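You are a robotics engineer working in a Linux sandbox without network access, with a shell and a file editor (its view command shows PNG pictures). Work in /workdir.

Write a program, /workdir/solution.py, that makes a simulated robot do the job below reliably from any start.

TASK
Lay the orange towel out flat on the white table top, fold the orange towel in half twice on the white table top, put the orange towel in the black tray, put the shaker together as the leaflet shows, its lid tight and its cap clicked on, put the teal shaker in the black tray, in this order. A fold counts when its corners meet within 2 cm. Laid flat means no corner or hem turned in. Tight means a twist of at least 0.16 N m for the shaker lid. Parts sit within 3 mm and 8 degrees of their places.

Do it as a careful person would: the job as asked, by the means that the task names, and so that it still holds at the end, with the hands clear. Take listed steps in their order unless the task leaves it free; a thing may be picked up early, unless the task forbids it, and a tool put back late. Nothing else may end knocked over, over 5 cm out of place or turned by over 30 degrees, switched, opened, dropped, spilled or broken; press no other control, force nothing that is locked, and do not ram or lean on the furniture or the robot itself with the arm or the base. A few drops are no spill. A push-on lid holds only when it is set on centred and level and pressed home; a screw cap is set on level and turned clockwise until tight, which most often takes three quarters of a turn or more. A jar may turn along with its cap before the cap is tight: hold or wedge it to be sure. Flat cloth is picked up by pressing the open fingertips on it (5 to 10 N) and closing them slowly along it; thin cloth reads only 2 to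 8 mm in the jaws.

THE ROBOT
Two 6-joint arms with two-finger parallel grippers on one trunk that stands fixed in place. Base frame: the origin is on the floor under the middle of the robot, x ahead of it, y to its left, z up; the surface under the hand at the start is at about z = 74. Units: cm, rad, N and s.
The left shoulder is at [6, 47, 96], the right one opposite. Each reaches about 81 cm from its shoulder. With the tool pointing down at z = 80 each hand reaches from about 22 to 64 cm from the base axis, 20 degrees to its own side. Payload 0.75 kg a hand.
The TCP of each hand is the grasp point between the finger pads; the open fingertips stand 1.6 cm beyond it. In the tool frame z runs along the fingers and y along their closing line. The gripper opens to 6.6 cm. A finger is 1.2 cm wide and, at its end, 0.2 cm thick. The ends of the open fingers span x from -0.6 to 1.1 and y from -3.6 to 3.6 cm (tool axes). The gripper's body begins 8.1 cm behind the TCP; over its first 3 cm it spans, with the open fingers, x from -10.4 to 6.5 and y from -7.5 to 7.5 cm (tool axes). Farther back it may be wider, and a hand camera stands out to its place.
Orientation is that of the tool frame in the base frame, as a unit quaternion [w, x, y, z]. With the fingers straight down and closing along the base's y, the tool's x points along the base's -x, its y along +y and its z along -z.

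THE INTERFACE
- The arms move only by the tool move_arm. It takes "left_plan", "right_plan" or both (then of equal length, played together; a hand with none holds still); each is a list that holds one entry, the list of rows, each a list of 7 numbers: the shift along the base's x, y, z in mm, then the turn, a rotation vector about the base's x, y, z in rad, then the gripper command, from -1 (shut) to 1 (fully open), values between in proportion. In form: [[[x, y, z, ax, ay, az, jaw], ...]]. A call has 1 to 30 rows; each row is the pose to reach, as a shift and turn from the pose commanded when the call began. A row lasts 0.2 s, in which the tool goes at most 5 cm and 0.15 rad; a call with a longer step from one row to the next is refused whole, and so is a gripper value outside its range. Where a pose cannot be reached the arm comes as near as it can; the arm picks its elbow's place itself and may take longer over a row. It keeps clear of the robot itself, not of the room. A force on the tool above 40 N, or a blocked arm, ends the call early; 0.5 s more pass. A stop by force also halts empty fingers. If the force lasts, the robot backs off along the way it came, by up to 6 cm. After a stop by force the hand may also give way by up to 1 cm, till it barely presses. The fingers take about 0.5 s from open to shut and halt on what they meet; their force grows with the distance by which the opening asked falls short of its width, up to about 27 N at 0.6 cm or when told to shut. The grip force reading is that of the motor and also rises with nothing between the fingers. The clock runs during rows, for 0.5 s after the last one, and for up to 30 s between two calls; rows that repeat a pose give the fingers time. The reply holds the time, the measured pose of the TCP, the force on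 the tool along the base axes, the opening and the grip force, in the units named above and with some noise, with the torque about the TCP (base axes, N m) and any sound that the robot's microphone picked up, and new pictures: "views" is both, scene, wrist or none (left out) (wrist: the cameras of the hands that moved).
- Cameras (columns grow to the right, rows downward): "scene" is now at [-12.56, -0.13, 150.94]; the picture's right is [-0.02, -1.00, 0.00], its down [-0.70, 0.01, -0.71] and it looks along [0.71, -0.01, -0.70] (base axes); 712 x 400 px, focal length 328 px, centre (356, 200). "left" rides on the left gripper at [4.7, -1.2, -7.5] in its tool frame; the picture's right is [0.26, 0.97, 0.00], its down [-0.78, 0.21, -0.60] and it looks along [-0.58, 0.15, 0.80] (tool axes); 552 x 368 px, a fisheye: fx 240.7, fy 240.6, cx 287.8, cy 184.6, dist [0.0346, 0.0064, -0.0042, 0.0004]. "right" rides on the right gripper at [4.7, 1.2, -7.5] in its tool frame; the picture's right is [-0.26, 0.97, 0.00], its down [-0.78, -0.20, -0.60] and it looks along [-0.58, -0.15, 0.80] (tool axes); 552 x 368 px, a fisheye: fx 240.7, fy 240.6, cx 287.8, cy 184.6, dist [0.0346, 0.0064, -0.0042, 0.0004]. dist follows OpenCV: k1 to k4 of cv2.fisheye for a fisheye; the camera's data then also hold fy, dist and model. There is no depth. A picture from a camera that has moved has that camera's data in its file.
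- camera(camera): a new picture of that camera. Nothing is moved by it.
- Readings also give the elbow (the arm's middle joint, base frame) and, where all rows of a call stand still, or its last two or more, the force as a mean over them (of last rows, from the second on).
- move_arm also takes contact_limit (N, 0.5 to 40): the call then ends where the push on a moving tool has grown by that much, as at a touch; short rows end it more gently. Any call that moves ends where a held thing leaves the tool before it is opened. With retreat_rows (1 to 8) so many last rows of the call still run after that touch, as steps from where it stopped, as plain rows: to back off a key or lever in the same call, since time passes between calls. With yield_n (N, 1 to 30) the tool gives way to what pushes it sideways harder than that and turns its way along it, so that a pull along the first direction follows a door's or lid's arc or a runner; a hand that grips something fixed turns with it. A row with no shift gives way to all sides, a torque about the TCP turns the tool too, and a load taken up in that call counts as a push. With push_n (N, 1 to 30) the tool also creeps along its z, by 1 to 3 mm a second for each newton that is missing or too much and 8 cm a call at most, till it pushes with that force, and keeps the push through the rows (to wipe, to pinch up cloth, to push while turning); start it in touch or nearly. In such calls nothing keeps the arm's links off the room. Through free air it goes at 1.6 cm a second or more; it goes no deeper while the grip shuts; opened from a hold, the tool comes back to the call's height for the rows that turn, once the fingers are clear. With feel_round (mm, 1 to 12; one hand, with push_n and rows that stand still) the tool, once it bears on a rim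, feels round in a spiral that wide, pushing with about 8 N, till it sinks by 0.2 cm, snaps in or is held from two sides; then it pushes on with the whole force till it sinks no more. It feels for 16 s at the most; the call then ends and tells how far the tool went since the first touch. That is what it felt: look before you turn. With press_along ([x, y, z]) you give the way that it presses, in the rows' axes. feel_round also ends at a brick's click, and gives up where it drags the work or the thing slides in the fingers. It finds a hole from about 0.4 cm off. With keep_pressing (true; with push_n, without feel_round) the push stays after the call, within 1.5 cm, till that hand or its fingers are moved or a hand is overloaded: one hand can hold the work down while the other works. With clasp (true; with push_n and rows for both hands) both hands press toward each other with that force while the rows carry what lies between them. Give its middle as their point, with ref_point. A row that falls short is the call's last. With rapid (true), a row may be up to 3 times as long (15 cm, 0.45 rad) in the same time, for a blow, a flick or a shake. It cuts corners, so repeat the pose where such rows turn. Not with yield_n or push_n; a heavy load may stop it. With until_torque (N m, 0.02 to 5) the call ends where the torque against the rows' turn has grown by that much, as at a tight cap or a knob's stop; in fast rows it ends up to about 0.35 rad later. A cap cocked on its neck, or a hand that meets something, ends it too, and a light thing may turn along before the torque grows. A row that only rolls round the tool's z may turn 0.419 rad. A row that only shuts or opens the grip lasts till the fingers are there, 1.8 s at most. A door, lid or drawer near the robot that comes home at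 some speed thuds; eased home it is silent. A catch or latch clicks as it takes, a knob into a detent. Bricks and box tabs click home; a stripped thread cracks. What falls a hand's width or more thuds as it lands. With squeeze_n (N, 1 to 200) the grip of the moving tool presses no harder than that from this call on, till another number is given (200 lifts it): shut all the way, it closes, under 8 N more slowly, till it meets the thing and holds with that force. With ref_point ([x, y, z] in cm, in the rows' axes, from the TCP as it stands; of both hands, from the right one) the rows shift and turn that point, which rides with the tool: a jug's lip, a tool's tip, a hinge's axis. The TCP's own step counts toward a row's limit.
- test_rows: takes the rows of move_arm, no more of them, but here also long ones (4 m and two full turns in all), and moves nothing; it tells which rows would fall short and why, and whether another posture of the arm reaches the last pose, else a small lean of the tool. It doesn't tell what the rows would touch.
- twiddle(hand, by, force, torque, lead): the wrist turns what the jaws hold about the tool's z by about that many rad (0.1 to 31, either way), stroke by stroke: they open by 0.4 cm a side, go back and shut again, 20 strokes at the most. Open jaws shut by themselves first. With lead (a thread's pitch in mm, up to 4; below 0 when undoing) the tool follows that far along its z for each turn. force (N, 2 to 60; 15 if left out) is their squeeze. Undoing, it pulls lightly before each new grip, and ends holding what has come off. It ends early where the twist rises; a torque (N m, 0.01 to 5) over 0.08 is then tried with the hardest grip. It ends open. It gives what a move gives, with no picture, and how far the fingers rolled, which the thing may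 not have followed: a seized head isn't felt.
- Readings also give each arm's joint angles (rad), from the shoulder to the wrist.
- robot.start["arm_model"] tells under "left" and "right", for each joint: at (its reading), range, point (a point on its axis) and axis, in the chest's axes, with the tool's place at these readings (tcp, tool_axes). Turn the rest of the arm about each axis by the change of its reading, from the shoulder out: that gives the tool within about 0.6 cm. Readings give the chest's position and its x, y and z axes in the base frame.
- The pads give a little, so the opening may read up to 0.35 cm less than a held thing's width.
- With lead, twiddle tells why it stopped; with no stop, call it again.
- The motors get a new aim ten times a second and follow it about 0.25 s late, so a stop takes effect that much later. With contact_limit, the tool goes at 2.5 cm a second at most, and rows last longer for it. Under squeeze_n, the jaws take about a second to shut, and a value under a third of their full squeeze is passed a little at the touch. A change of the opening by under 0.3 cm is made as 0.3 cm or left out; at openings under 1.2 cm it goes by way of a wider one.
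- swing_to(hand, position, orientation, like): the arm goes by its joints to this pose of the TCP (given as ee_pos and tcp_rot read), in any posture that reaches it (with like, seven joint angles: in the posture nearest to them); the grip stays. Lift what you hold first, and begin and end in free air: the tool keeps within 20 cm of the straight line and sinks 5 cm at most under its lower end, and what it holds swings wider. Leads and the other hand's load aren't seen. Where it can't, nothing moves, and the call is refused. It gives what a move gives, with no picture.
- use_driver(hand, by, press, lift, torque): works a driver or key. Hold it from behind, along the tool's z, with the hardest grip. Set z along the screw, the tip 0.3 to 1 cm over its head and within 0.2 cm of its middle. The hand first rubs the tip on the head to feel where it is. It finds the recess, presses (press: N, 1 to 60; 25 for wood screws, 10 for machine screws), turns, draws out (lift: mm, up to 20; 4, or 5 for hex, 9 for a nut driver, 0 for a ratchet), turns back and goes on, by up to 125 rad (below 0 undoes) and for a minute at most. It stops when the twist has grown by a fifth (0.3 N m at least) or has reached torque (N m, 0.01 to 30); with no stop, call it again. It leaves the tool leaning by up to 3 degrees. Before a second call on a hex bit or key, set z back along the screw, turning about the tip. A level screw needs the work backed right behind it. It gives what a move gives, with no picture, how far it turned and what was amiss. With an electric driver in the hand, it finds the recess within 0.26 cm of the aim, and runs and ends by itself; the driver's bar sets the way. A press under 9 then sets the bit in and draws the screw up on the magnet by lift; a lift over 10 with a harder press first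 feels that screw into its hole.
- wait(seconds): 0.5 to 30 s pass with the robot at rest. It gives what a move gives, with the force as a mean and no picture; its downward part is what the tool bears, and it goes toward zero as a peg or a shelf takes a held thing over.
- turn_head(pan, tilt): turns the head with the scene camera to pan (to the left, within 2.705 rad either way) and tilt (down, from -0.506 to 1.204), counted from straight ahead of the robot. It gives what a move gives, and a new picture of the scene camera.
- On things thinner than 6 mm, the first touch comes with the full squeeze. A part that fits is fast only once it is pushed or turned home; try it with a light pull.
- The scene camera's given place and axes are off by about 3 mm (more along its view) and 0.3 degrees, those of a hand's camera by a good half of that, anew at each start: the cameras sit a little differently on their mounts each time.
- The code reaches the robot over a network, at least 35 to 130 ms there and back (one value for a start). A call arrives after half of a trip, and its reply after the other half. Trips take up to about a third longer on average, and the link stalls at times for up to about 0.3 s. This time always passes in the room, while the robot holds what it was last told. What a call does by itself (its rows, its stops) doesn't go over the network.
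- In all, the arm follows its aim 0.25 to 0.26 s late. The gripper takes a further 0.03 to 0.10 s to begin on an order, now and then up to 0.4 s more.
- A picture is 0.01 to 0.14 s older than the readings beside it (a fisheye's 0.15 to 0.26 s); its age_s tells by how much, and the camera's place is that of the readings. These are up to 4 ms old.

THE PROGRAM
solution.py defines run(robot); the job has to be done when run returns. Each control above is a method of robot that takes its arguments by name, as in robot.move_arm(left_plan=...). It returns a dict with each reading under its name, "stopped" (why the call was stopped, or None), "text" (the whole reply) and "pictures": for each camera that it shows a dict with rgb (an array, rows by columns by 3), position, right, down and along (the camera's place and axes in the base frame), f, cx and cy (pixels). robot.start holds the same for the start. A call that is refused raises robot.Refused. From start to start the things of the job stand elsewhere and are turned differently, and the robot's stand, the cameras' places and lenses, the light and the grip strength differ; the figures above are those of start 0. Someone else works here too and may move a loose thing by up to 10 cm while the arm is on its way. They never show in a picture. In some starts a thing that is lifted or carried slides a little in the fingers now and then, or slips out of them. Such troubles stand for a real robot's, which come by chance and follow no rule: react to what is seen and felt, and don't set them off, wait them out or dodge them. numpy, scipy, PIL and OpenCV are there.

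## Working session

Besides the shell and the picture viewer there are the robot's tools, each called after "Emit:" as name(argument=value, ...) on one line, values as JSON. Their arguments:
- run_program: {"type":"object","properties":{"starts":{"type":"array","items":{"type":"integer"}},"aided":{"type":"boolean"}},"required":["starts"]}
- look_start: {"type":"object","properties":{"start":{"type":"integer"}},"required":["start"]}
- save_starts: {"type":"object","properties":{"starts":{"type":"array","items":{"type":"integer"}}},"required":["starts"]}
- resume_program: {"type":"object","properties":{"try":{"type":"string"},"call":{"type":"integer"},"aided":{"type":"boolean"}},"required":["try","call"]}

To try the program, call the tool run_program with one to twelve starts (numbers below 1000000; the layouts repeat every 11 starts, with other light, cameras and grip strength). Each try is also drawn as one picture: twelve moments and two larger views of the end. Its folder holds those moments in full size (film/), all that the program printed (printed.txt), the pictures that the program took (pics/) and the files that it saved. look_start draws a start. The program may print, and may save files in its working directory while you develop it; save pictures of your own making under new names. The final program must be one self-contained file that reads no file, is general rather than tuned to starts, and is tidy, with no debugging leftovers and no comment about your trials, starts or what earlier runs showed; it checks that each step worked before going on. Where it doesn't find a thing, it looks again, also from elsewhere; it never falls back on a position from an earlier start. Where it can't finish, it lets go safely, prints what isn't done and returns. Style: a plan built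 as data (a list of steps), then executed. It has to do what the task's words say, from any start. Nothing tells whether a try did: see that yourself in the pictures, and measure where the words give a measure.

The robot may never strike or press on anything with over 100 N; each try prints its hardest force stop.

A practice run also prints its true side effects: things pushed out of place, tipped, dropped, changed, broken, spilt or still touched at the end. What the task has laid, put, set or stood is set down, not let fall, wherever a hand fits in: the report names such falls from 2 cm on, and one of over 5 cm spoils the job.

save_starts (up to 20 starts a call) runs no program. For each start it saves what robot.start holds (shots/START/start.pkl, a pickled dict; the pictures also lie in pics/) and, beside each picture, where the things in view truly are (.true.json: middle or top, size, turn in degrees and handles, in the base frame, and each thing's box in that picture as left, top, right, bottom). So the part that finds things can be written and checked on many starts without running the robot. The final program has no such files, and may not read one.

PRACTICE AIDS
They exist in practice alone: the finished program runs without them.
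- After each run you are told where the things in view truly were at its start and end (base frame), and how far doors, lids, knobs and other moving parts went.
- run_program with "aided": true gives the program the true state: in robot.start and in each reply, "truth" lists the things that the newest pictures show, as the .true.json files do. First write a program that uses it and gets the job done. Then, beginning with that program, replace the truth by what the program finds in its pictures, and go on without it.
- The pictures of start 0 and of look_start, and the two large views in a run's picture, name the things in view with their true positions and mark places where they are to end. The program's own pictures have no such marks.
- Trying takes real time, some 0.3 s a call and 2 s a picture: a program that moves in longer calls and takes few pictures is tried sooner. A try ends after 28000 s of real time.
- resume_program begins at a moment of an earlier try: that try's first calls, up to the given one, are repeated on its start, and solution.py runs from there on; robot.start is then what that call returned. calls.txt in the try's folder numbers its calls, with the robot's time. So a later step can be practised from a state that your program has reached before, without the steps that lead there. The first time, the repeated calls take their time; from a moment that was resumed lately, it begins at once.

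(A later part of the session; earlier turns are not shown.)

```bash
cd /workdir; cat src/g_cloth.py
```

```text
# ---------------------------------------------------------------- handling the towel

MARGIN = 1.5              # a hem is pinched so far from its corner

# So many layers are pinched at an edge: from this opening, so far in, with this pin, and these rolls at first and last.
EDGE_PINCHES = {1: (3.6, 2.0, 1.1, 8.0, 8.0), 2: (4.8, 4.1, 2.7, 10.0, 18.0), 3: (5.0, 2.5, 1.5, 15.0, 20.0)}


class Pinch:
    """How a hand takes hold of cloth: where its fingertips meet, and from which opening.

    At an edge one finger rests on the cloth. The hand shifts by `pin` as it closes, so that this
    finger stays put, and it rolls, so that the other one sweeps along the table and under all layers.
    """

    def __init__(self, spot, R, opening, pin, rolls=(0.0, 0.0), layers=1, base=TABLE):
        self.spot, self.R, self.opening, self.pin, self.rolls = spot, R, opening, pin, rolls
        self.layers, self.base = layers, base           # how many layers it takes, and the height that they lie on

    def pose(self, up=0.0, share=0.0):
        """The hand with its fingertips so far above what they touch, and closed by this share."""
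        opening = (1 - share) * self.opening
        R = turn(np.cross(self.pin, UP), np.interp(share, (0, 0.6), self.rolls)) @ self.R
        p = self.spot - (1 - share) * self.pin - R @ TIPS
        stack = max(0.8 * CLOTH * (self.layers - 1 + (self.layers == 3)) - opening * abs(R[2, 1]), 0.0)
        return p + (self.base + stack + up - lowest_tip(p, R, opening)) * UP, R

    def fits(self, bench, arm):
        points = hand_points(*self.pose(), self.opening)
        off_tray = bench.off_tray(points[points[:, 2] < TABLE + 3])
        return (bench.room(points).min() > 0.5 and (off_tray.min() > 0.6 or off_tray.max() < -1.8)
                and all(arm.reaches(*self.pose(*stage), 0.6) for stage in ((-0.6, 0.6), (-0.6, 0), (7, 0), (2.5, 1))))


def corner_pinches(bench, arm, corner):
    """The ways for this hand to take the corner, each with its cost; the hand keeps off the leaflet at the back."""
    outward, zone = arm.outward(corner.point), bench.zone()
    for off in range(-180, 180, 15) if norm((corner.point - arm.kin.shoulder)[:2]) < 72 else ():
        yaw = bearing(corner.inward) + off
        swing = abs(wrap(yaw - outward))
        closing = heading(yaw + 90) * np.sign(heading(yaw + 90) @ corner.inward)
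        edgewise = min(1.0, 1.42 * closing @ corner.inward)
        for lean in range(0, 37 if swing < 40 else 13, 4) if swing < 150 else ():
            pinch = Pinch(corner.point + (1.8 + 0.7 * edgewise) * corner.inward,
                          tool(yaw, lean, yaw + 180 * (swing > 90)), 5.5 - 1.9 * edgewise, 1.2 * edgewise * closing)
            points = hand_points(*pinch.pose(), pinch.opening) - zone
            overhang = max((points[:, 0] - 0.3 * points[:, 2]).max() - TOWEL[1] - 2.5, 0)
            yield (0.01 * lean + 0.001 * (swing + abs(off)) + 0.3 * (off % 45 > 0) + 0.3 * edgewise + 0.1 * overhang,
                   pinch)


def corner_pinch(bench, arm, corner):
    """The best way for this hand to take the corner; None if there is none."""
    options = sorted(corner_pinches(bench, arm, corner), key=lambda option: option[0])
    return next((pinch for _, pinch in options if pinch.fits(bench, arm)), None)


def edge_pinch(bench, arm, edge, inward, along, layers=1, rolling=(1.0, 0.5, 0.0), base=TABLE):
    """A pinch across the edge at this spot, the hand leant `along` it as the reach asks; None if there is none."""
    opening, inset, pin, *rolls = EDGE_PINCHES[layers]
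    pinches = (Pinch(edge + inset * inward, tool(bearing(along), lean), opening, pin * inward, share * np.array(rolls),
                     layers, base) for share in rolling for lean in range(0, 31, 3))
    return next((pinch for pinch in pinches if pinch.fits(bench, arm)), None)


def hem_pinch(bench, arm, corner, inward, **options):
    """A pinch across the long hem, just beside this hand's corner of it; None if there is none."""
    along = np.cross(UP, inward) * -arm.sign * np.sign(inward[0])
    return edge_pinch(bench, arm, corner.point + MARGIN * along, inward, along, **options)


def has_cloth(arm):
    return 0.1 < arm.opening < 3.0


def pinch_up(job, pinches):
    """Press the open fingertips on the cloth, close them slowly and lift."""
    rig = job.rig
    for arm, pinch in pinches.items():
        rig.move(arm, *pinch.pose(1.5), opening=pinch.opening)
    rig.follow({arm: [pinch.pose(1.5)] for arm, pinch in pinches.items()})
    rig.follow({arm: [pinch.pose(-0.6)] for arm, pinch in pinches.items()}, speed=2, free=False)
    for _ in range(3):
        shut = min(1 - arm.opening / pinch.opening for arm, pinch in pinches.items())
        shares = np.minimum(1, np.arange(max(shut, 0) + 0.1, 1.25, 0.1))
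        if rig.send({arm: (arm.aims([(*pinch.pose(-0.6, share), None) for share in shares]),
                           [jaw_for(pinch.opening * (1 - share)) for share in shares])
                     for arm, pinch in pinches.items()}, free=False, squeeze_n=200):
            break
    rig.follow({arm: [(arm.p + 2.5 * UP, arm.R)] for arm in pinches}, speed=5)


def take(job, corners, pinch_at, layers=1):
    """Pinch the towel at these corners, {arm: corner}, aiming anew from close by; give the corners as seen there.

    A hand that misses tries again.
    """
    def pinches(outlines):
        options = {arm: corners[arm] and pinch_at(arm, corners[arm], outline) for arm, outline in outlines.items()}
        if not all(options.values()):
            raise Trouble("a corner of the towel cannot be got at")
        return options

    corners, empty = dict(corners), list(corners)
    for _ in range(3):
        for arm, pinch in pinches(dict.fromkeys(empty)).items():
            job.bench.go(arm, *pinch.pose(6.0), opening=FULL_OPENING)
        outlines = {arm: Outline(job.bench, job.rig.look(arm), Grid.around(corners[arm].point, 12), layers * CLOTH)
                    for arm in empty}
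        corners.update({arm: outlines[arm].tip(-corners[arm].inward, corners[arm].point) for arm in empty})
        pinch_up(job, pinches(outlines))
        for arm in empty:
            job.twists[arm] = wrap(bearing(-arm.R[:, 0]) - bearing(corners[arm].inward))
        empty = [arm for arm in empty if not has_cloth(arm)]
        if not empty:
            return corners
    raise Trouble("a corner of the towel was missed")


def take_corners(job, corners):
    take(job, corners, lambda arm, corner, _: corner_pinch(job.bench, arm, corner))


def take_hem(job, corners, inward, **options):
    corners = take(job, corners, lambda arm, corner, _: hem_pinch(job.bench, arm, corner, inward, **options))
    job.twists = {arm: -45 * arm.sign for arm in corners}
    return corners


def open_on_cloth(job, arms, opening, onward):
    """Open slowly, the lower finger keeping its height."""
    shares = np.arange(1, 7) / 6
    job.rig.send({arm: (arm.aims([(arm.p + share * (opening / 2 * abs(arm.R[2, 1]) * UP + 0.5 * onward), arm.R, None)
                                  for share in shares]), [jaw_for(share * opening) for share in shares])
                  for arm in arms})


def let_go(job, arms, onward=np.zeros(3)):
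    """Open, slip out from under the hem and rise."""
    open_on_cloth(job, arms, 4.5, onward)
    job.rig.follow({arm: [arm.reaching(arm.tips + out * onward + up * UP, arm.R) for out, up in ((2.0, 1), (2.5, 6))]
                    for arm in arms}, speed=4)


def tow(job, routes, speed=8.0):
    """Move hands that hold cloth."""
    ran = job.rig.follow(routes, speed=speed)
    if not ran and any(norm(arm.p - poses[-1][0]) > 1.2 for arm, poses in routes.items()):
        raise Trouble("a hand with the towel did not get to its place")
    if not all(has_cloth(arm) for arm in routes):
        raise Trouble("the towel slipped from the fingers")


def slide(job, spots, shift, height, yaw=0.0):
    """Press the open fingertips down to this height at these spots, {arm: spot}, and draw the towel along."""
    def poses(share, up):
        return {arm: [arm.touching(at(spot + share * shift, TABLE + up), yaw)] for arm, spot in spots.items()}

    if any(job.bench.hand_room(*pose, 5.5) < 0.5 for share in (0, 1) for pose, in poses(share, height).values()):
        raise Trouble("there is no room to slide the towel")
    for arm, (pose,) in poses(0, 6.0).items():
        job.bench.go(arm, *pose, opening=5.5)
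    job.rig.follow(poses(0, height + 2.0))
    for share in (0, 1):
        job.rig.follow(poses(share, height), speed=2.5, free=False)
    job.rig.follow(poses(1, 6.0), speed=4)


def survey(job, height=CLOTH):
    """The towel's outline with the free hands out of the picture."""
    job.bench.park()
    return Outline(job.bench, job.rig.scene(), WORK, height)


# ---------------------------------------------------------------- spreading the towel

def zone_point(bench, x, y, z):
    """A point counted from the middle of the near edge of the towel's stretch."""
    return bench.zone() + [x, TOWEL[0] / 2 + y, z]


def true_corners(outline, flaw=1.2):
    return sorted((corner for corner in outline.corners() if corner.flaw < flaw), key=lambda corner: corner.flaw)


def trail(job, arm):
    """Hang the towel from one hand and trail its lowest point, always a corner, onto the table; give that."""
    side = arm.sign
    hang, way = at((job.bench.zone()[0] + 7, -13 * side), TABLE), heading(70 * side)

    def over(along, up):
        return arm.touching(hang + along * way + up * UP)

    lift = 44 if job.bench.off_tray(arm.tips) < 0 else 12           # drawn over the rim, it would drag the tray
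    first = arm.tips + 4 * side * heading(90) + lift * UP
    tow(job, {arm: [arm.touching(first), over(22, 46), over(12, 57), over(0, 57)]}, speed=11)
    job.rig.call("wait", seconds=1.5)
    spots, cloth, _ = hanging(job.rig.scene(), arm.tips, heading(bearing(hang)))
    length = np.clip(arm.tips[2] - spots[cloth][:, 2].min(initial=arm.tips[2]), 30, 52)
    tow(job, {arm: [over(0, length + 1), over(12, length - 4), over(32, length - 19)]})
    return Outline(job.bench, job.rig.scene()).tip(-way)


def tow_abreast(job, places, span, way, speed=8.0):
    """Move both hands through (x, z, lean), each turned as its corner will lie: the cloth between (0) or beyond (1)."""
    routes = {arm: [] for arm in job.rig.arms}
    for arm, (x, z, *lean) in itertools.product(routes, places):
        point = zone_point(job.bench, x, arm.sign * span / 2, z)
        swing = wrap(job.twists[arm] - arm.sign * (90 - 45 * way) - arm.outward(point))
        routes[arm].append(arm.touching(point, arm.outward(point) + np.clip(swing, -150, 150), *lean))
    tow(job, routes, speed)


def stretch(job, way):
    """Lift the towel with both hands and part them until it is taut; give how far apart they then are."""
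    left, right = job.rig.arms
    tow(job, {arm: [(arm.p + max(TABLE + 9 - arm.tips[2], 0) * UP, arm.R)] for arm in job.rig.arms})
    apart = norm((left.tips - right.tips)[:2])
    for span in (26.0, 29.0, 32.0, 35.0, 37.5, 39.5, 41.0, 42.5, 44.0, 46.5, 49.0, 51.0, 52.5):
        if span > min(apart - 3, 37):
            tow_abreast(job, [(18, 31.5)], span, way)
            apart = norm(left.tips - right.tips)
            if apart < span - 0.9:
                break
    return apart


def lay_tips(job):
    """Trail the two corners that hang from the taut diagonal onto the table, the nearer one on top.

    That corner ends a long hem from the farther hand, so the other hand lets go to take it.
    """
    left, right = job.rig.arms
    middle, span = (left.tips + right.tips) / 2, norm(left.tips - right.tips) - 0.5
    job.rig.call("wait", seconds=1.5)
    arm = left if front_flap(job.rig.scene(), middle) > 0 else right
    tow_abreast(job, [(-3.0, 30.0)], span, 0)
    job.rig.call("wait", seconds=1.0)
    tow_abreast(job, [(-2.5, 25.0), (7.0, 20.5), (20.0, 13.5)], span, 0)
    tow(job, {arm: [arm.touching(zone_point(job.bench, 27.0, 18.0 * arm.sign, 2.5), -90 * arm.sign)]}, speed=6)
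    let_go(job, [arm])
    return {arm: survey(job).tip(heading(180 - 25 * arm.sign))}


def lay(job, lean):
    """Draw the held hem taut, touch the lower one down and draw the held one on over it, toward the robot."""
    span = stretch(job, 1) - 0.3
    if not TOWEL[0] - 9 < span < TOWEL[0] + 1:
        raise Trouble("the hands do not hold a long hem")
    inside = max((TOWEL[0] - span) / 2, 1.0)
    length, end = TOWEL[1] - inside, inside - 0.8 + 0.04 * lean
    touch = end + length + 3.0
    tow_abreast(job, [(touch + 4, length + 4)], span, 1, speed=7)
    job.rig.call("wait", seconds=1.5)
    tow_abreast(job, [(touch + 4, length + 2), (touch - 9, length - 4), (end + 4, 2.8, lean), (end, 1.0, lean)],
                span, 1)
    let_go(job, job.rig.arms, heading(180) * (lean > 0))


def take_any_corner(job, outline):
    """Pinch the corner that is easiest to get at; give the hand that holds it."""
    rig, bench = job.rig, job.bench
    corners = true_corners(outline, 2.0) + [outline.tip(heading(way)) for way in range(0, 360, 30)]
    options = sorted(((corner.flaw + cost + 0.3 * (arm is rig.left), arm, corner, pinch) for arm in rig.arms
                      for corner in corners if corner for cost, pinch in corner_pinches(bench, arm, corner)),
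                     key=lambda option: option[0])
    arm, corner = next(((arm, corner) for _, arm, corner, pinch in options if pinch.fits(bench, arm)), (None, None))
    if arm is None:
        raise Trouble("no edge of the towel can be got at")
    take_corners(job, {arm: corner})
    return arm


def take_top(job, stack):
    """Pinch only the top layer of the folded towel, beside its corner; give the hand that did, or None."""
    for arm in job.rig.arms[::-1]:
        pinch = edge_pinch(job.bench, arm, stack.upper + MARGIN * stack.ahead, stack.inward, stack.ahead,
                           rolling=[0.0], base=stack.top - 1.5 * LAYER)
        if pinch:
            job.bench.go(arm, *pinch.pose(5.0), opening=pinch.opening)
            pinch_up(job, {arm: pinch})
            job.twists[arm] = wrap(bearing(stack.ahead) - bearing(stack.ahead + stack.inward))
            return arm
    return None


def hold_diagonal(job, arm):
    """From one held corner, get two opposite ones into the hands and draw the towel taut between them."""
    rig, bench = job.rig, job.bench
    for _ in range(3):
        other = rig.other(arm)
        take_corners(job, {other: trail(job, arm)})
        if stretch(job, 0) > np.hypot(*TOWEL) - 4.5:
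            return
        tow_abreast(job, [(14, 31.5)], 24, 0)
        rig.grip([arm], 4.5, rows=6)
        bench.park(arm)
        arm = other
    raise Trouble("no opposite corners of the towel came to hand")


def clean_hems(job, outline):
    """The long hems that can be taken as the towel lies, the near one first: (corners, the way inward)."""
    corners = outline.four_corners()
    for a, b, way in ((corners[0], corners[3], 1), (corners[1], corners[2], -1)):
< truncated lines 308-316 >
...relaid
    box, hem = outline.rectangle(), next(clean_hems(job, outline), None)
    job.relaid += 1
    if relaid < 3 and hem and outline.area > (1200 if relaid else 900):
        take_hem(job, *hem)
    elif relaid < 1 and measures(box, (13.0, 19.0), (41.0, 48.0)):      # folded once: upright hands take the top layer
        ends = dict(zip(job.rig.arms, corners_of(box)[::3]))
        take_hem(job, ends, axes_of(box)[0], rolling=[0.0], base=TABLE + CLOTH)
    else:
        job.relaid = 0
        arm = job.stack and take_top(job, gauge(job)) or take_any_corner(job, outline)
        if not has_cloth(arm):
            raise Trouble("the towel's top layer was missed")
        job.stack = None
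        hold_diagonal(job, arm)
        take_corners(job, lay_tips(job))
    lay(job, 25 if job.relaid else 0)


def corners_of(box):
    return [Corner(point, unit([box[k - 1] - point, box[k - 3] - point]), 0.0) for k, point in enumerate(box)]


def sides(box):
    return np.linalg.norm(box - np.roll(box, -1, 0), axis=1)


def axes_of(box):
    """The ways ahead and to the left along the towel."""
    across = unit(box[0] + box[1] - box[2] - box[3])
    return np.cross(across, UP), across


def measures(box, depth, length):
    """Whether there is an oblong, and its sides lie within these limits."""
    return box is not None and all(low < side < high for side, (low, high) in zip(sides(box), [depth, length] * 2))


def is_flat(job):
    outline = survey(job)
    box = outline.box()
    return (measures(box, (28.0, 30.5), (42.9, 45.8)) and outline.area > 1250
            and job.bench.off_zone(box).max() < 3.5 and job.bench.inset_at(box).min() > 0.5)


def drop_cloth(job):
    """Lower whatever cloth the hands hold onto the table and let it go."""
    arms = [arm for arm in job.rig.arms if has_cloth(arm)]
    high = [arm for arm in arms if arm.tips[2] > TABLE + 6]
    if high:
        job.rig.follow({arm: [arm.touching(zone_point(job.bench, x, 12 * arm.sign * (len(arms) - 1), z))
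                              for x, z in ((22, min(arm.tips[2] - TABLE, 25)), (6, 3))] for arm in high}, speed=8)
    if arms:
        let_go(job, arms)


# ---------------------------------------------------------------- folding the towel

SKEW = 1.1                # the first fold's upper layer lies this far left, as the second fold takes up less of it


class Flap:
    """The part of the towel that a hand turns over onto a corner."""

    def __init__(self, arm, corner, onward, inward, aside, half, layers, leans):
        self.arm, self.corner, self.layers = arm, corner, layers
        self.onward, self.inward = onward, inward       # the way the flap goes, and along its hem from the corner
        self.aside, self.half = aside, half             # from the corner to the fingers, and to the fold
        self.leans = leans                              # of the hand: over the fold, halfway down, at the end
        self.radius = half - 5.6 + 0.6 * layers         # from the fold to the fingertips
        self.slack = 0.3 + 0.7 * layers                 # what the flap gains in length as it sinks

    def pose(self, along, up, lean):
        point = self.corner + self.aside * self.inward + (along - self.half) * self.onward + up * UP
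        return self.arm.touching(point, bearing(self.inward), lean, bearing(-self.onward))

    def swung(self, angle, lean):
        return self.pose(*self.radius * heading(angle)[:2], lean)

    def rising(self):
        arc = ((155, 0.0), (130, 0.0), (110, 0.5), (90, 1.0))[self.layers - 1:]
        return [self.swung(angle, share * self.leans[0]) for angle, share in arc]

    def halfway(self):
        return [self.swung(48, self.leans[1])]

    def falling(self):
        return [self.swung(24, (self.leans[1] + self.leans[2]) / 2 if self.layers == 1 else 0.8 * self.leans[2])]

    def landing(self):
        return [self.pose(self.radius + more, 0.6 + 0.8 * self.layers, self.leans[2])
                for more in (1.4 * self.layers - 1.3, self.slack)]

    def smoothing(self):
        """The open hand goes on, and its rear finger strokes the curled end down."""
        up = 0.1 + 1.3 * self.layers
        first = self.pose(max(self.half - 1.0, self.radius + self.slack + 0.7), up + 0.7, 0.5 * self.leans[2])
        return [first] + [self.pose(self.half + beyond, z, 0) for beyond, z in ((1.0, up), (2.4, up), (2.6, 7.0))]

    def excess(self, bench, view):
        """Find the corner anew, and tell by how much the part that lies still exceeds a half; None if not seen."""
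        grid = Grid.around(self.corner - 0.5 * self.half * self.onward, 0.5 * self.half + 9)
        corner = Outline(bench, view, grid, self.layers * CLOTH).tip(unit(self.onward - self.inward), self.corner)
        fold = Outline(bench, view, grid, 2 * self.layers * CLOTH).tip(unit(-self.onward - 0.5 * self.inward),
                                                                       self.corner - self.half * self.onward)
        if corner is None or fold is None:
            return None
        self.corner = corner.point
        return (corner.point - fold.point) @ self.onward - self.half


def lay_flaps(job, flaps):
    tow(job, {flap.arm: flap.falling() + flap.landing() for flap in flaps}, speed=5)
    open_on_cloth(job, [flap.arm for flap in flaps], 3.0 + 0.5 * flaps[0].layers, flaps[0].onward)
    job.rig.follow({flap.arm: flap.smoothing() for flap in flaps}, speed=4)


def seen_box(job, layers):
    outline = survey(job, layers * CLOTH)
    box = outline.box() if layers == 1 else outline.rectangle()
    if box is None:
        raise Trouble("the towel's corners are not to be made out")
    return box


def fold_lengthwise(job):
    """Both hands take the far corners and lay them on the near ones."""
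    rig, box = job.rig, seen_box(job, 1)
    ahead, across = axes_of(box)
    job.relaid, job.stack = 0, None
    taken = take_hem(job, dict(zip(rig.arms, corners_of(box)[1:3])), -ahead)
    outline, flaps = Outline(job.bench, rig.scene()), []
    for arm, point in zip(rig.arms, box[::3]):
        corner, inward = outline.tip(unit(arm.sign * across - ahead), point), -arm.sign * across
        aside = (arm.tips - taken[arm].point) @ inward - arm.sign * SKEW - 0.25
        flaps.append(Flap(arm, corner.point if corner else point, -ahead, inward, aside, 14.5, 1, (0, 14, 28)))
    tow(job, {flap.arm: flap.rising() for flap in flaps}, speed=6)
    for flap in flaps:
        flap.radius = 8.25 + 1.1 * np.clip(flap.excess(job.bench, rig.look(flap.arm)) or 2.5, 0.5, 4.2)
    for left_to_try in range(4, -1, -1):
        tow(job, {flap.arm: flap.halfway() for flap in flaps}, speed=5)
        excesses = [flap.excess(job.bench, rig.look(flap.arm)) or 0.0 for flap in flaps]
        misses = [0.0 if abs(excess) < 0.7 else excess for excess in excesses]
        if not any(misses) or not left_to_try:
            break
        for flap, miss in zip(flaps, misses):
            flap.radius = np.clip(flap.radius + np.clip(1.1 * miss, -2.2, 1.5), 6.5, 13.4)
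        if min(misses) < 0:       # too much is up, so some is laid back
            tow(job, {flap.arm: [flap.swung(angle, 0) for angle in (90, 130, 90)] for flap in flaps}, speed=6)
    lay_flaps(job, flaps)


def inspect(job, stack, arms):
    """Look down on the stack from close by, with the first of these hands that gets there."""
    rig, bench = job.rig, job.bench
    for arm, way, back in itertools.product(arms, (stack.ahead, stack.ahead + stack.inward, stack.inward), (0.5, 1.5)):
        R = tool(bearing(way), -6)
        p = at(stack.point, stack.top + 12.0) - back * unit(way) - R @ arm.camera_p
        if arm.reaches(p, R, 0.3) and bench.hand_room(p, R, FULL_OPENING) > 1.0:
            bench.go(arm, p + 2 * UP, R, opening=FULL_OPENING)
            rig.move(arm, p, R, hold=2)
            stack.read(rig.look(arm))
            return stack
    raise Trouble("the towel's corners cannot be looked at")


def is_strip(job):
    box = survey(job, 2 * CLOTH).rectangle()
    if not measures(box, (13.2, 15.3), (42.5, 46.3)):
        return False
    ahead, across = axes_of(box)
    return all(inspect(job, Stack(point, ahead, -arm.sign * across, 2), [arm]).meets()
               for arm, point in zip(job.rig.arms, box[::3]))


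def take_end(job, corner, ahead, inward, side, layers):
    """Pinch all layers of an end of the folded towel, so far from its near corner; give that corner as seen there."""
    def pinch_at(arm, corner, outline):
        middle = corner.point + side * ahead
        edge = outline and outline.edge(middle, -inward)
        return edge_pinch(job.bench, arm, middle if edge is None else edge, inward, ahead, layers)

    arm = job.rig.right
    corner = take(job, {arm: corner}, pinch_at, layers)[arm]
    if arm.opening < 0.19 * layers:
        raise Trouble("not all layers of the towel came to hand")
    return corner


def fold_crosswise(job):
    """The right hand takes the strip's end, draws the other end within its reach, and lays the one on the other."""
    rig, arm, box = job.rig, job.rig.right, seen_box(job, 2)
    ahead, across = axes_of(box)
    overhang = max(job.bench.near - box[:, 0].min(), 0.0)
    cramped = not edge_pinch(job.bench, arm, box[3] + 6.0 * ahead - 0.4 * across, across, ahead, 2, rolling=[1.0])
    if cramped or overhang > 1.5:
        spots = [corner.point + 5.5 * corner.inward for corner in corners_of(box)[1:3]]
        slide(job, dict(zip(rig.arms, spots)), overhang * ahead + 2.5 * cramped * across, 0.5)
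        box = seen_box(job, 2)
        ahead, across = axes_of(box)
    taken = take_end(job, corners_of(box)[3], ahead, across, 6.0, 2)
    start, aside = at(arm.tips, TABLE), (arm.tips - taken.point) @ ahead - 0.3
    goal = max(job.bench.tray_edge(TOWEL[1] / 2) + 26.5, -7.0)
    tow(job, {arm: [arm.touching(start - back * across + up * UP, bearing(ahead))
                    for back, up in ((1, 6), (7, 10), (start[1] - goal + 35.3, 12))]}, speed=6)
    corner = Outline(job.bench, rig.scene(), WORK, 2 * CLOTH).tip(
        unit(across - ahead), box[0] + (goal - box[0][1]) * across)
    if corner is None:
        raise Trouble("the left end of the towel is not to be seen")
    flap = Flap(arm, corner.point, across, ahead, aside, 22.0, 2, (55, 55, 18))
    tow(job, {arm: flap.rising()}, speed=6)
    for stage in (flap.halfway, flap.falling):
        tow(job, {arm: stage()}, speed=5)
        flap.excess(job.bench, rig.scene())
    lay_flaps(job, [flap])
    square_up(job)


def gauge(job):
    """Find the twice folded towel on the table or in the tray, and look at its corners from close by."""
    job.stack = None
    outline = seen_with_tray(job)
    box = outline.rectangle()
    stowed = box is not None and job.bench.off_tray(box.mean(0)) < 0
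    if stowed:
        box = np.roll(box, 1, 0)                    # the towel's own corners come first
    if not measures(box, (13.0, 18.5), (19.5, 27.0)):
        raise Trouble("the towel does not lie folded in four")
    ahead, across = axes_of(box)
    job.stack = inspect(job, Stack(box[0], ahead, -across, 4, TRAY_FLOOR * stowed), job.rig.arms[::-1])
    job.stack.halved = stowed or sides(box)[3] < TOWEL[0] / 2 + 1.15
    if stowed:                                      # there the first fold faces the head
        job.stack.infer_lower(Outline(job.bench, outline.view, WORK, TRAY_FLOOR + CLOTH))
    return job.stack


def tug(job, stack):
    """Draw the top layer's corner out onto the others."""
    arm = take_top(job, stack)
    if arm is None:
        return
    if has_cloth(arm):
        beside = np.clip(1.5 * (stack.corners().mean(0) - stack.upper) @ stack.ahead + 0.2, -1.5, 1.5)
        shift = beside * stack.ahead - (stack.shortfall() + 0.3) * stack.inward
        start = at(arm.tips, stack.top) - arm.R @ TIPS
        route = [(start + share * shift + up * UP, arm.R) for share, up in ((0.3, 2.2), (1, 1.5), (1, 0.6))]
        job.rig.follow({arm: route}, speed=4)
    let_go(job, [arm], -0.7 * stack.inward)


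def square_up(job):
    """The outer layer of a fold takes the longer way round, so it may end short; then it is drawn out."""
    stack = gauge(job)
    for _ in range(3):
        if stack.gap() < 1.5 or not stack.halved or not 0.8 < stack.shortfall() < 4.2:
            break
        tug(job, stack)
        stack = gauge(job)


def is_folded(job):
    stack = job.stack or gauge(job)
    return stack.floor == TABLE and stack.meets()


def trailing(start, way, goal, goal_way, lead=12.0):
    """Places and headings for a hand that trails the folded towel round a bend."""
    first, last = start - lead * way, goal - lead * goal_way
    knots = np.array([first, first + 13 * way, last - 7 * goal_way, last])
    t = np.linspace(0, 1, 11)[:, None]
    ways = unit(np.hstack([(1 - t) ** 2, 2 * t * (1 - t), t ** 2]) @ np.diff(knots, axis=0))
    return np.hstack([(1 - t) ** 3, 3 * t * (1 - t) ** 2, 3 * t ** 2 * (1 - t), t ** 3]) @ knots + lead * ways, ways


def stow_towel(job):
    """Trail the folded towel by its last fold over the tray's rim, so that its layers stay as they lie."""
    rig, bench, arm, box = job.rig, job.bench, job.rig.right, seen_box(job, 3)
    ahead, across = axes_of(box)
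    job.stack = None
    take_end(job, corners_of(box)[3], ahead, across, 7.3, 3)
    bench.follow_tray(rig.scene())
    (middle, along), start = bench.tray, at(arm.tips, TABLE)
    goal = middle + 10.5 * heading(along)
    points, ways = trailing(start + 1.5 * across, -across, goal, heading(along))
    heights = np.minimum(7.5, 2.8 + 2.2 * np.arange(len(points))[::-1])
    tow(job, {arm: [arm.touching(point + up * UP, bearing(way) + 90, 20, bearing(-way))
                    for point, way, up in zip(points, ways, heights)]}, speed=5)
    let_go(job, [arm], 0.7 * heading(along))
    push_back(job)
    square_up(job)


def seen_with_tray(job):
    job.bench.park()
    scene = job.rig.scene()
    job.bench.follow_tray(scene)
    return Outline(job.bench, scene, WORK, 3.5 * CLOTH)


def push_back(job):
    """Slide the towel to the near end of the tray, so that the far end is left to the shaker."""
    points = seen_with_tray(job).points
    if len(points) == 0:
        raise Trouble("the towel is not to be seen")
    middle, axes = job.bench.tray[0], turn(UP, job.bench.tray[1])
    own = (points - middle) @ axes
    tail = own[own[:, 0] < own[:, 0].min() + 7]
    end = np.array([own[:, 0].min(), (tail[:, 1].min() + tail[:, 1].max()) / 2, 0.0])
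    shift = [3.2 - TRAY[0] / 2, 0.0, 0.0] - end
    if shift[0] < -1.5:
        slide(job, {job.rig.right: middle + axes @ (end + [4.5, 0.0, 0.0])}, axes @ shift, TRAY_FLOOR + 1.1,
              bearing(-axes @ shift))


def towel_in_tray(job):
    outline, stack = seen_with_tray(job), job.stack
    return (270 < outline.area < 430 and job.bench.off_tray(outline.points).max() < 0.5
            and stack is not None and stack.meets())
```

```bash
cd /workdir; cat src/f_towel.py; cat src/d_bench.py
```

```text
# ---------------------------------------------------------------- seeing the towel

CLOTH = 0.45              # the thickness of the towel
LAYER = 0.6               # what a layer of it adds to a pile
WORK = Grid((22, 80), (-62, 42), 0.2)


class Corner:
    """A square corner of the towel's outline, with the two hems that leave it."""

    def __init__(self, point, hems, flaw):
        self.point, self.hems, self.flaw = point, hems, flaw
        self.inward = unit(hems[0] + hems[1])


def line_through(points):
    middle = points.mean(0)
    way = np.linalg.eigh((points - middle).T @ (points - middle))[1][:, -1]
    return middle, way, float(np.sqrt((np.cross(points - middle, way) ** 2).sum(1).mean()))


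def crossing(a, a_way, b, b_way):
    return a + a_way * np.cross(b - a, b_way)[2] / np.cross(a_way, b_way)[2]


class Outline:
    """The towel's silhouette in one view, as if it all lay at one height."""

    def __init__(self, bench, view, grid=WORK, height=CLOTH):
        labels, z = labelled(view), TABLE + height
        self.view, self.grid = view, grid
        orange = (grid.seen(view, labels == ORANGE, z) > 0.5).astype(np.uint8)
        warmth = cv2.GaussianBlur(grid.seen(view, view.rgb @ [1.0, 0.0, -1.0], z), (0, 0), 1.0)
        warmer = 2 * warmth > cv2.dilate(warmth, disc(5)) + cv2.erode(warmth, disc(5))
        self.cells = ndimage.binary_fill_holes(largest(
            cv2.erode(orange, disc(1)) | cv2.dilate(orange, disc(2)) & warmer))
        self.area = self.cells.sum() * grid.step ** 2
        self.points, self.true = np.zeros((0, 3)), np.zeros(0, bool)
        if self.area > 10:
            cells = self.cells.astype(np.uint8)
            self.points = grid.place(cv2.findContours(cells, cv2.RETR_EXTERNAL, cv2.CHAIN_APPROX_NONE)[0][0][:, 0])
            on_table, on_tray = (
                grid.seen(view, cv2.erode(np.isin(labels, hiding, invert=True).astype(np.uint8), disc(3)), z)
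                for hiding in ((BLACK, TEAL, HIDDEN), (TEAL, HIDDEN)))
            in_sight = np.where(bench.off_tray(grid.points) < 1.5, on_tray, on_table)
            self.true = grid.value(np.pad(in_sight[2:-2, 2:-2], 2), self.points) > 0.9

    def corners(self, hem=4.5):
        """The square corners whose two hems run straight over open table."""
        count, span = len(self.points), int(hem / self.grid.step / 1.1)
        if count < 4 * span:
            return []
        before, after = (unit(np.roll(self.points, k, 0) - self.points) for k in (span, -span))
        sharp = (before * after).sum(1) - 9 * (np.cross(before, after)[:, 2] > 0)
        found = []
        for k in np.nonzero((sharp == ndimage.maximum_filter1d(sharp, span, mode="wrap")) & (sharp > -0.6))[0]:
            stretches = [(k + way * np.arange(span // 5, span)) % count for way in (-1, 1)]
            if min(self.true[s].mean() for s in stretches) < 0.6:
                continue
            (a, a_way, a_rough), (b, b_way, b_rough) = (line_through(self.points[s[self.true[s]]]) for s in stretches)
            if abs(a_way @ b_way) > 0.55:
                continue
            point = crossing(a, a_way, b, b_way)
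            hems = unit([a - point, b - point])
            blunt = np.linalg.norm(self.points - point, axis=1).min()
            flaw = 1.5 * abs(hems[0] @ hems[1]) + 3 * max(a_rough, b_rough) + 0.7 * blunt
            if all(norm(point - other.point) > 2 for other in found):
                found.append(Corner(point, hems, flaw))
        return found

    def tip(self, way, near=None):
        """The spot of the outline that sticks out farthest this way, taken as a corner; None if none is seen."""
        points = self.points[self.true]
        if near is not None:
            points = points[np.linalg.norm(points - near, axis=1) < 7]
        if len(points) < 10:
            return None
        point = points[np.argmax(points @ way)]
        square = [corner for corner in self.corners() if norm(corner.point - point) < 2 and corner.flaw < 1.2]
        if square:
            return square[0]
        cloth = self.grid.points[self.cells]
        inward = bearing((cloth[np.linalg.norm(cloth - point, axis=1) < 5] - point).mean(0))
        return Corner(point, [heading(inward - 45), heading(inward + 45)], 2.0)

    def edge(self, point, way):
        """Where the outline ends this way, on the line through this point; None if that is not seen."""
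        points = self.points[self.true] - at(point, TABLE)
        along = points @ way
        along = along[(abs(np.cross(points, way)[:, 2]) < 1.2) & (abs(along) < 4)]
        return at(point, TABLE) + np.percentile(along, 80) * way if len(along) > 4 else None

    def rectangle(self):
        """The four-sided figure that fits the outline, near left corner first, then clockwise from above."""
        if self.area < 100:
            return None
        box = self.grid.place(cv2.boxPoints(cv2.minAreaRect(cv2.findNonZero(self.cells.astype(np.uint8)))))
        middle = box.mean(0)
        box = np.array(sorted(box, key=lambda p: -(bearing(p - middle) - 179) % 360))
        points = self.points[self.true]
        for band in (2.0, 0.8):
            lines = []
            for a, b in zip(box, np.roll(box, -1, 0)):
                along, off = (points - a) @ unit(b - a), abs(np.cross(points - a, unit(b - a))[:, 2])
                near = points[(off < band) & (along > 1) & (along < norm(b - a) - 1)]
                lines.append(line_through(near)[:2] if len(near) > 15 else (a, unit(b - a)))
            box = np.array([crossing(*lines[k - 1], *lines[k]) for k in range(4)])
        return box

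    def four_corners(self):
        """The corners of that figure as the outline itself shows them; None where it shows no square one."""
        box, corners = self.rectangle(), self.corners()
        return [min((corner for corner in corners if norm(corner.point - point) < 4 and corner.flaw < 1.2),
                    key=lambda corner: corner.flaw, default=None) for point in box] if box is not None else [None] * 4

    def box(self):
        """The places of the four corners, or None unless all are seen."""
        corners = self.four_corners()
        return np.array([corner.point for corner in corners]) if all(corners) else None


class Stack:
    """The place where corners of the folded towel lie on one another."""

    def __init__(self, point, ahead, inward, layers, floor=0.0):
        self.point, self.layers = point, layers
        self.ahead, self.inward = ahead, inward         # the ways into the towel across its long and its short hems
        self.floor, self.top = TABLE + floor, TABLE + floor + LAYER * layers
        span = np.arange(-3.5, 8.0, 0.05)
        self.depth = np.outer(span.clip(0), span.clip(0))
        self.spots = at(point, 0.0) + span[:, None, None] * ahead + span[:, None] * inward
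        self.upper, self.others = None, None            # the top layer's corner, and those of the silhouette
        self.halved = True                              # a towel longer than its half hides a layer that ends short

    def seen(self, view, image, z):
        return view.sample(image.astype(np.float32), view.project(self.spots + z * UP))

    def cloth(self, view, z):
        """Where the view shows cloth, as if it all lay at this height, and where it shows anything."""
        red, _, blue = np.moveaxis(cv2.GaussianBlur(view.rgb.astype(np.float32), (0, 0), 0.8), 2, 0)
        shown = self.seen(view, labelled(view) != HIDDEN, z) > 0.99
        return ndimage.binary_fill_holes(largest(self.seen(view, (red - blue) / (red + blue + 25), z) > 0.2)), shown

    def tips(self, cloth, shown):
        """The sharp corners of a silhouette."""
        share = cv2.filter2D(cloth.astype(np.float32), -1, disc(7) / disc(7).sum())
        rim = cloth & ~ndimage.binary_erosion(cloth) & ndimage.binary_erosion(shown, iterations=8)
        share = np.where(rim, share, 1.0)
        return self.spots[(share == ndimage.minimum_filter(share, 11)) & (share < 0.43)]

    def top_tip(self, view):
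        """The corner of the top layer, which shows from above as a smooth patch between two hems."""
        red, _, blue = np.moveaxis(np.log(view.rgb + 8.0), 2, 0)
        shades = [self.seen(view, shade, self.top - 0.1) for shade in (red, 0.45 * (blue - red))]
        hems = np.max([np.hypot(*(ndimage.gaussian_filter(shade, blur, order) for shade in shades))
                       for blur, order in (((1.4, 3.5), (1, 0)), ((3.5, 1.4), (0, 1)))], 0)
        cloth, _ = self.cloth(view, self.top - 0.1)
        grain = np.percentile(hems[cloth], 30) if cloth.any() else 0.0
        smooth = ndimage.binary_fill_holes(cloth & (hems < 4.0 * grain))
        patches = ndimage.label(cv2.morphologyEx(smooth.astype(np.uint8), cv2.MORPH_OPEN, np.ones((13, 13))))[0]
        patch = np.argwhere((patches > 0) & (patches == np.bincount(patches.flat, (self.depth * smooth).flat).argmax()))
        if len(patch) < 1000:
            raise Trouble("the towel's top layer is not to be made out")
        near = patch[patch.sum(1) < patch.sum(1).min() + 10]
        return self.spots[tuple(np.maximum(near.min(0) - 3, 0))]

    def read(self, above):
        self.upper = self.top_tip(above)
        self.others = self.tips(*self.cloth(above, (self.top + self.floor) / 2 + 0.15))

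    def infer_lower(self, outline):
        """The lower half's corners may lie hidden; they are half the towel's width from its fold in this outline."""
        half = TOWEL[1] / 2 * self.ahead
        fold = outline.edge(self.point + half + 4 * self.inward, self.ahead)
        if fold is not None:
            to_the_end = ((fold - self.corners()) @ self.inward).max() * self.inward
            self.others = np.vstack([self.others, at(fold - half - to_the_end, 0.0)])

    def corners(self):
        return np.vstack([self.upper, self.others])

    def gap(self):
        """How far the corners lie apart."""
        return np.linalg.norm(self.corners()[:, None] - self.corners(), axis=-1).max()

    def meets(self):
        """Whether the corners meet within 2 cm, with a margin for those that lie hidden."""
        return self.halved and self.gap() < 2.1 - 0.075 * self.layers

    def shortfall(self):
        """How far the top layer ends before the longest one."""
        return ((self.upper - self.corners()) @ self.inward).max()


def hanging(scene, point, facing):
    """The towel where it hangs in the upright plane through this point: spots, which are cloth, their brightness."""
    across, up = np.meshgrid(np.arange(-24, 24, 0.2), np.arange(TABLE - point[2] - 4, 0, 0.2))
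    spots = point + across[..., None] * np.cross(UP, facing) + up[..., None] * UP
    pixels = scene.project(spots)
    cloth = scene.sample(largest(labelled(scene) == ORANGE).astype(np.float32), pixels) > 0.5
    return spots, cloth, np.log(scene.sample(scene.rgb[..., 0].astype(np.float32), pixels) + 1)


def front_flap(scene, middle):
    """To which side (+1 left, -1 right) the front one of the two flaps under the taut diagonal hangs.

    The front flap's hem runs on as a line beyond the notch between the two tips.
    """
    _, cloth, light = hanging(scene, middle, heading(0))
    low = np.where(cloth.any(0), cloth.argmax(0), len(cloth))
    half = len(low) // 2
    tips = np.array([np.argmin(low[:half]), half + np.argmin(low[half:])])
    notch = tips[0] + np.argmax(low[tips[0]:tips[1] + 1])
    if low[notch] - low[tips].max() < 10:
        return 1 if np.argmin(low) > half else -1
    rise, run = np.gradient(cv2.GaussianBlur(light, (0, 0), 1.0))
    inside = cv2.erode(cloth.astype(np.uint8), disc(4))

    def line(way, offset):
        (dx, dy, _), steps = heading(way), np.arange(8, 45)
        cells = [low[notch] + steps * dy + offset * dx, notch + steps * dx - offset * dy]
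        return abs(ndimage.map_coordinates((rise * dx - run * dy) * inside, cells, order=1).mean())

    strengths = [max(line(bearing([notch - tip, low[notch] - low[tip]]) + off, offset)
                     for off in range(-12, 13, 2) for offset in range(-3, 4)) for tip in tips]
    return 1 if strengths[1] > strengths[0] else -1


# ---------------------------------------------------------------- the bench

# (position, camera bearing, lean, bearing of the lean) from which the hands look the table over
OUTLOOKS = {
    "left": [((33, 30, 102), 0, 0, 0), ((42, 45, 98), -60, 10, -60), ((30, 38, 104), -20, 22, 0),
             ((50, 45, 100), -85, 12, -130), ((48, 24, 99), 20, 18, -40), ((30, 20, 98), 15, 15, 100),
             ((38, 14, 99), 55, 12, -45), ((42, 12, 100), -20, 30, -45)],
    "right": [((33, -28, 102), 20, 8, 20), ((45, -35, 98), 60, 20, 80), ((30, -35, 100), -40, 10, -10),
              ((48, -22, 97), 30, 20, 30), ((52, -15, 98), 85, 20, 40), ((40, -5, 98), 45, 30, 55),
              ((30, -8, 96), 20, 15, 100), ((38, -10, 95), 70, 10, 20)]}
TOWEL = (44.6, 29.4)
TRAY = (36.5, 24.0)       # its length and width, as the rim shows from the head
TRAY_FLOOR = 0.4
HIGH = 97.0               # at this height a hand passes over everything on the table
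BODY = np.array([(x, y, z) for x in (-10.4, -6, -2, 2, 6.5) for y in (-7.5, -3.7, 0, 3.7, 7.5)
                 for z in (-8.1, -12.0, -17.0)])


def hand_points(p, R, opening):
    fingers = [(PAD + x * half, side * (opening / 2 + y * depth), z)
               for z, half, depth in ((TIP, 0.6, 0.3), (0.0, 0.8, 0.9), (-2.0, 1.2, 1.9), (-5.0, 2.0, 3.6))
               for side in (-1, 1) for x in (-1, 1) for y in (0, 1)]
    return p + np.vstack([fingers, BODY]) @ R.T


class Bench:
    """What is known about the things on the table, and moves that keep clear of them."""

    def __init__(self, rig):
        self.rig = rig
        self.grid = Grid((15, 70), (-70, 50), 0.25)
        self.places = {}          # part: its foot, while it stands free on the table
        self.eye = None           # the bearing of the ring's eye there
        self.inset = None         # for each cell, how far it lies inside the white top
        self.near = None          # the x from which the towel is laid out
        self.tray = None          # its middle, and the bearing of its long axis

    # -- looking

    def park(self, *arms):
        routes = {}
        for arm in arms or [arm for arm in self.rig.arms if not arm.holding]:
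            home = np.array([25.0, 55.0 * arm.sign, 104.0])
            if norm(arm.p - home) > 2:
                self.rise(arm)
                if arm.q[4] < 0:
                    self.rig.swing(arm, arm.p, tool(arm.outward(arm.p), 35))
                routes[arm] = [(home, tool())]
        if routes and not self.rig.follow(routes, speed=20):
            self.rig.follow(routes, speed=10)

    def tour(self, arm, outlooks):
        shots = []
        for p, *orientation in outlooks:
            self.rig.move(arm, p, tool(*orientation), speed=18, hold=2)
            shots.append((arm, arm.q, self.rig.picture(arm.side)))
        self.park(arm)
        return shots

    def look_around(self):
        self.park()
        shots = self.tour(self.rig.left, [OUTLOOKS["left"][k] for k in (0, 4, 7, 5)])
        return [arm.view(picture, q) for arm, q, picture in shots] + [self.rig.scene()]

    def map_table(self, scene):
        labels = labelled(scene)
        white = largest(cv2.morphologyEx((self.grid.seen(scene, labels == WHITE) > 0.5).astype(np.uint8),
                                         cv2.MORPH_OPEN, disc(6)))
        top = cv2.fillConvexPoly(np.zeros(white.shape, np.uint8), cv2.convexHull(cv2.findNonZero(
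            white.astype(np.uint8))), 1)
        top = cv2.erode(top, disc(3))         # the camera also sees the top's edges
        self.inset = ndimage.distance_transform_edt(top) * self.grid.step
        self.near = self.grid.points[..., 0][self.inset > 0].min() + 4.0
        self.find_tray(scene)

    def find_tray(self, scene):
        grid = Grid((self.near - 3, 90), (-75, 50), 0.25)
        light = scene.rgb.max(2)
        white = np.percentile(self.grid.seen(scene, light)[self.inset > 0], 70)
        dark = (light < 0.5 * white) & (np.ptp(scene.rgb, axis=2) < 0.2 * white)
        dark = ndimage.binary_fill_holes(grid.seen(scene, dark, TABLE + 2.0) > 0.5)
        cells = largest(cv2.morphologyEx(dark.astype(np.uint8), cv2.MORPH_OPEN, disc(12)))
        if cells.sum() * grid.step ** 2 < 400:
            raise Trouble("the tray is not to be seen")
        a, b, c, _ = grid.place(cv2.boxPoints(cv2.minAreaRect(cv2.findNonZero(cells.astype(np.uint8)))))
        self.tray = ((a + c) / 2, wrap(bearing(max(b - a, c - b, key=norm)), 180))
        self.follow_tray(scene)

    def follow_tray(self, scene):
        """Fit the tray to the white round it, of which the arm may hide a part."""
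        (middle, along), (length, width) = self.tray, TRAY
        grid = Grid.around(middle, 34, 0.5)
        white = grid.seen(scene, labelled(scene) == WHITE, TABLE + 2.0)
        near = np.linalg.norm(grid.points - middle, axis=-1) < 12
        cells = Grid.around(np.zeros(2), 23, 0.5).points[1:, 1:]
        fits = []
        for angle in along + np.arange(-30, 31, 2):
            own = abs(cells @ turn(UP, angle))
            off = np.maximum(own[..., 0] - length / 2, own[..., 1] - width / 2)
            score = cv2.filter2D(white, -1, (abs(off - 1) < 1) - 2.0 * (off < -0.3))
            score = np.where(near, score - 2 * np.linalg.norm(grid.points - middle, axis=-1), -np.inf)
            best = np.unravel_index(np.argmax(score), score.shape)
            fits.append((score[best] - 0.5 * abs(angle - along), grid.points[best], angle))
        self.tray = max(fits, key=lambda f: f[0])[1:]

    def find_parts(self, views, parts):
        """Note where these parts stand; tell whether all were found."""
        for part in parts:
            self.places.pop(part, None)
            self.note(part, views, self.grid)
        return all(part in self.places for part in parts)

    def spot_again(self, part, view):
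        """Where a view shows the part now, near where it was; None if it does not show it."""
        return self.note(part, [view], Grid.around(self.places[part], 13, 0.25))

    def note(self, part, views, grid):
        foot = part.find(views, grid, self.at_hand(grid.points))
        if foot is not None:
            self.places[part] = foot
            if part is RING:
                self.eye = ring_eye(max(views, key=lambda view: part.clearness(view, foot)), foot)
        return foot

    # -- free room

    def inset_at(self, points):
        return self.grid.value(self.inset, points)

    def at_hand(self, points):
        """Whether these points lie on the bare table, within the left hand's reach."""
        reach = np.linalg.norm((points - self.rig.left.kin.shoulder)[..., :2], axis=-1)
        return (self.inset_at(points) > 0) & (self.off_tray(points) > -1) & (reach < 68)

    def off_tray(self, points):
        middle, along = self.tray
        return (abs((points - middle) @ turn(UP, along))[..., :2] - np.array(TRAY) / 2).max(-1)

    def tray_edge(self, depth):
        """How far left the tray reaches beside the near stretch of the table, so deep."""
        middle, along = self.tray
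        shares = np.linspace(-0.5, 0.5, 70)
        points = (middle + shares[:, None, None] * TRAY[0] * heading(along)
                  + shares[:, None] * TRAY[1] * heading(along + 90))
        return points[points[..., 0] < self.near + depth + 2][:, 1].max(initial=-99.0)

    def zone(self):
        """The near right corner of the stretch on which the towel is laid out."""
        return np.array([self.near, max(self.tray_edge(TOWEL[1]) + 3.0, -0.5 * TOWEL[0] - 3), TABLE])

    def off_zone(self, points):
        low = self.zone()
        return np.maximum(low - points, points - low - [TOWEL[1], TOWEL[0], 0.0])[..., :2].max(-1)

    def room(self, points, but=()):
        """How far each point is from the nearest part."""
        room = np.full(points.shape[:-1], 99.0)
        for part, foot in self.places.items():
            if part not in but:
                beside = np.linalg.norm((points - foot)[..., :2], axis=-1) - part.extent
                room = np.minimum(room, np.maximum(beside, points[..., 2] - foot[2] - part.height))
        return room

    def hand_room(self, p, R, opening, but=()):
        return self.room(hand_points(p, R, opening), but).min()

    # -- moving

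    def rise(self, arm, height=HIGH, **options):
        """Straight up, leaning or drawing in as far as the arm's reach asks."""
        if arm.p[2] > height - 1:
            return True
        inward = -heading(arm.outward(arm.p))
        for back in range(0, 30, 2):
            p = at(arm.p, height) + back * inward
            if arm.solve(p, arm.R, arm.q) is not None:
                break
        first = at(arm.p, min(arm.p[2] + 4, height))
        route = [(first, arm.R)] if arm.solve(first, arm.R, arm.q) is not None else []
        return (self.rig.follow({arm: route + [(p, arm.R)]}, **options)
                or self.rig.follow({arm: [(arm.p + [2.0, 0.0, 3.0], arm.R), (p, arm.R)]}, speed=8))

    def go(self, arm, p, R, opening=None):
        """Take the empty hand to a pose, over the top if the direct way is not clear."""
        poses = glide([arm.pose(), (p, R)], 20)
        if (min(self.hand_room(*pose, FULL_OPENING) for pose in poses) > 1.5
                and min(arm.p[2], p[2]) > TABLE + 7):
            return self.rig.move(arm, p, R, speed=16, opening=opening)
        self.rise(arm, speed=16)
        inward = -heading(arm.outward(p))
        above = next((q for q in (at(p, max(p[2], HIGH)) + back * inward for back in range(0, 30, 2))
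                      if arm.reaches(q, R, 0.3)), p)
        return self.rig.follow({arm: [(above, R), (p, R)]}, speed=16, opening=opening)


def calibrate(job):
    rig, bench = job.rig, job.bench
    rig.follow({arm: [((25, 55 * arm.sign, 104), tool())] for arm in rig.arms}, speed=18, opening=FULL_OPENING)
    scene = rig.call("turn_head", pan=0.0, tilt=0.8)["pictures"]["scene"]
    shots = [shot for arm in rig.arms for shot in bench.tour(arm, OUTLOOKS[arm.side])]
    calibration = Calibration(rig, shots, scene)
    calibration.fit((12, 6, 3, 1.5, 0.8, 0.8))
    views = calibration.views()
    bench.map_table(views[-1])
    bench.find_parts(views, PARTS)
    bare = bench.grid.seen(views[-1], labelled(views[-1]) == WHITE) > 0.5
    spots = bench.grid.points[ndimage.distance_transform_edt(bare & (bench.inset > 0)) * bench.grid.step > 4.5]
    for arm, wanted in ((rig.left, (33, 2)), (rig.right, (45, -18)), (rig.right, (32, -8))):
        for spot in sorted(spots[::7], key=lambda s: norm(s[:2] - wanted)):
            R = tool(arm.outward(spot))
            if bench.hand_room(at(spot, TABLE + 2), R, FULL_OPENING) > 2.5 and arm.reaches(spot, R):
                bench.go(arm, at(spot, TABLE + 5), R, opening=0)
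                for z in TABLE + np.arange(2.8, -0.5, -0.7):
                    rig.move(arm, at(spot, z), R, speed=3, free=False)
                    if arm.p[2] > z + 0.45:
                        calibration.touches.append((arm, arm.q))
                        break
                rig.move(arm, at(spot, TABLE + 8), R, opening=FULL_OPENING)
                break
        if arm is rig.left:
            bench.park(arm)
    bench.park()
    agreeing = calibration.fit((0.8, 0.8))
    if min(agreeing.values()) < 20:
        raise Trouble("the cameras do not agree")
    views = calibration.views()
    bench.map_table(views[-1])
    bench.find_parts(views, PARTS)
```

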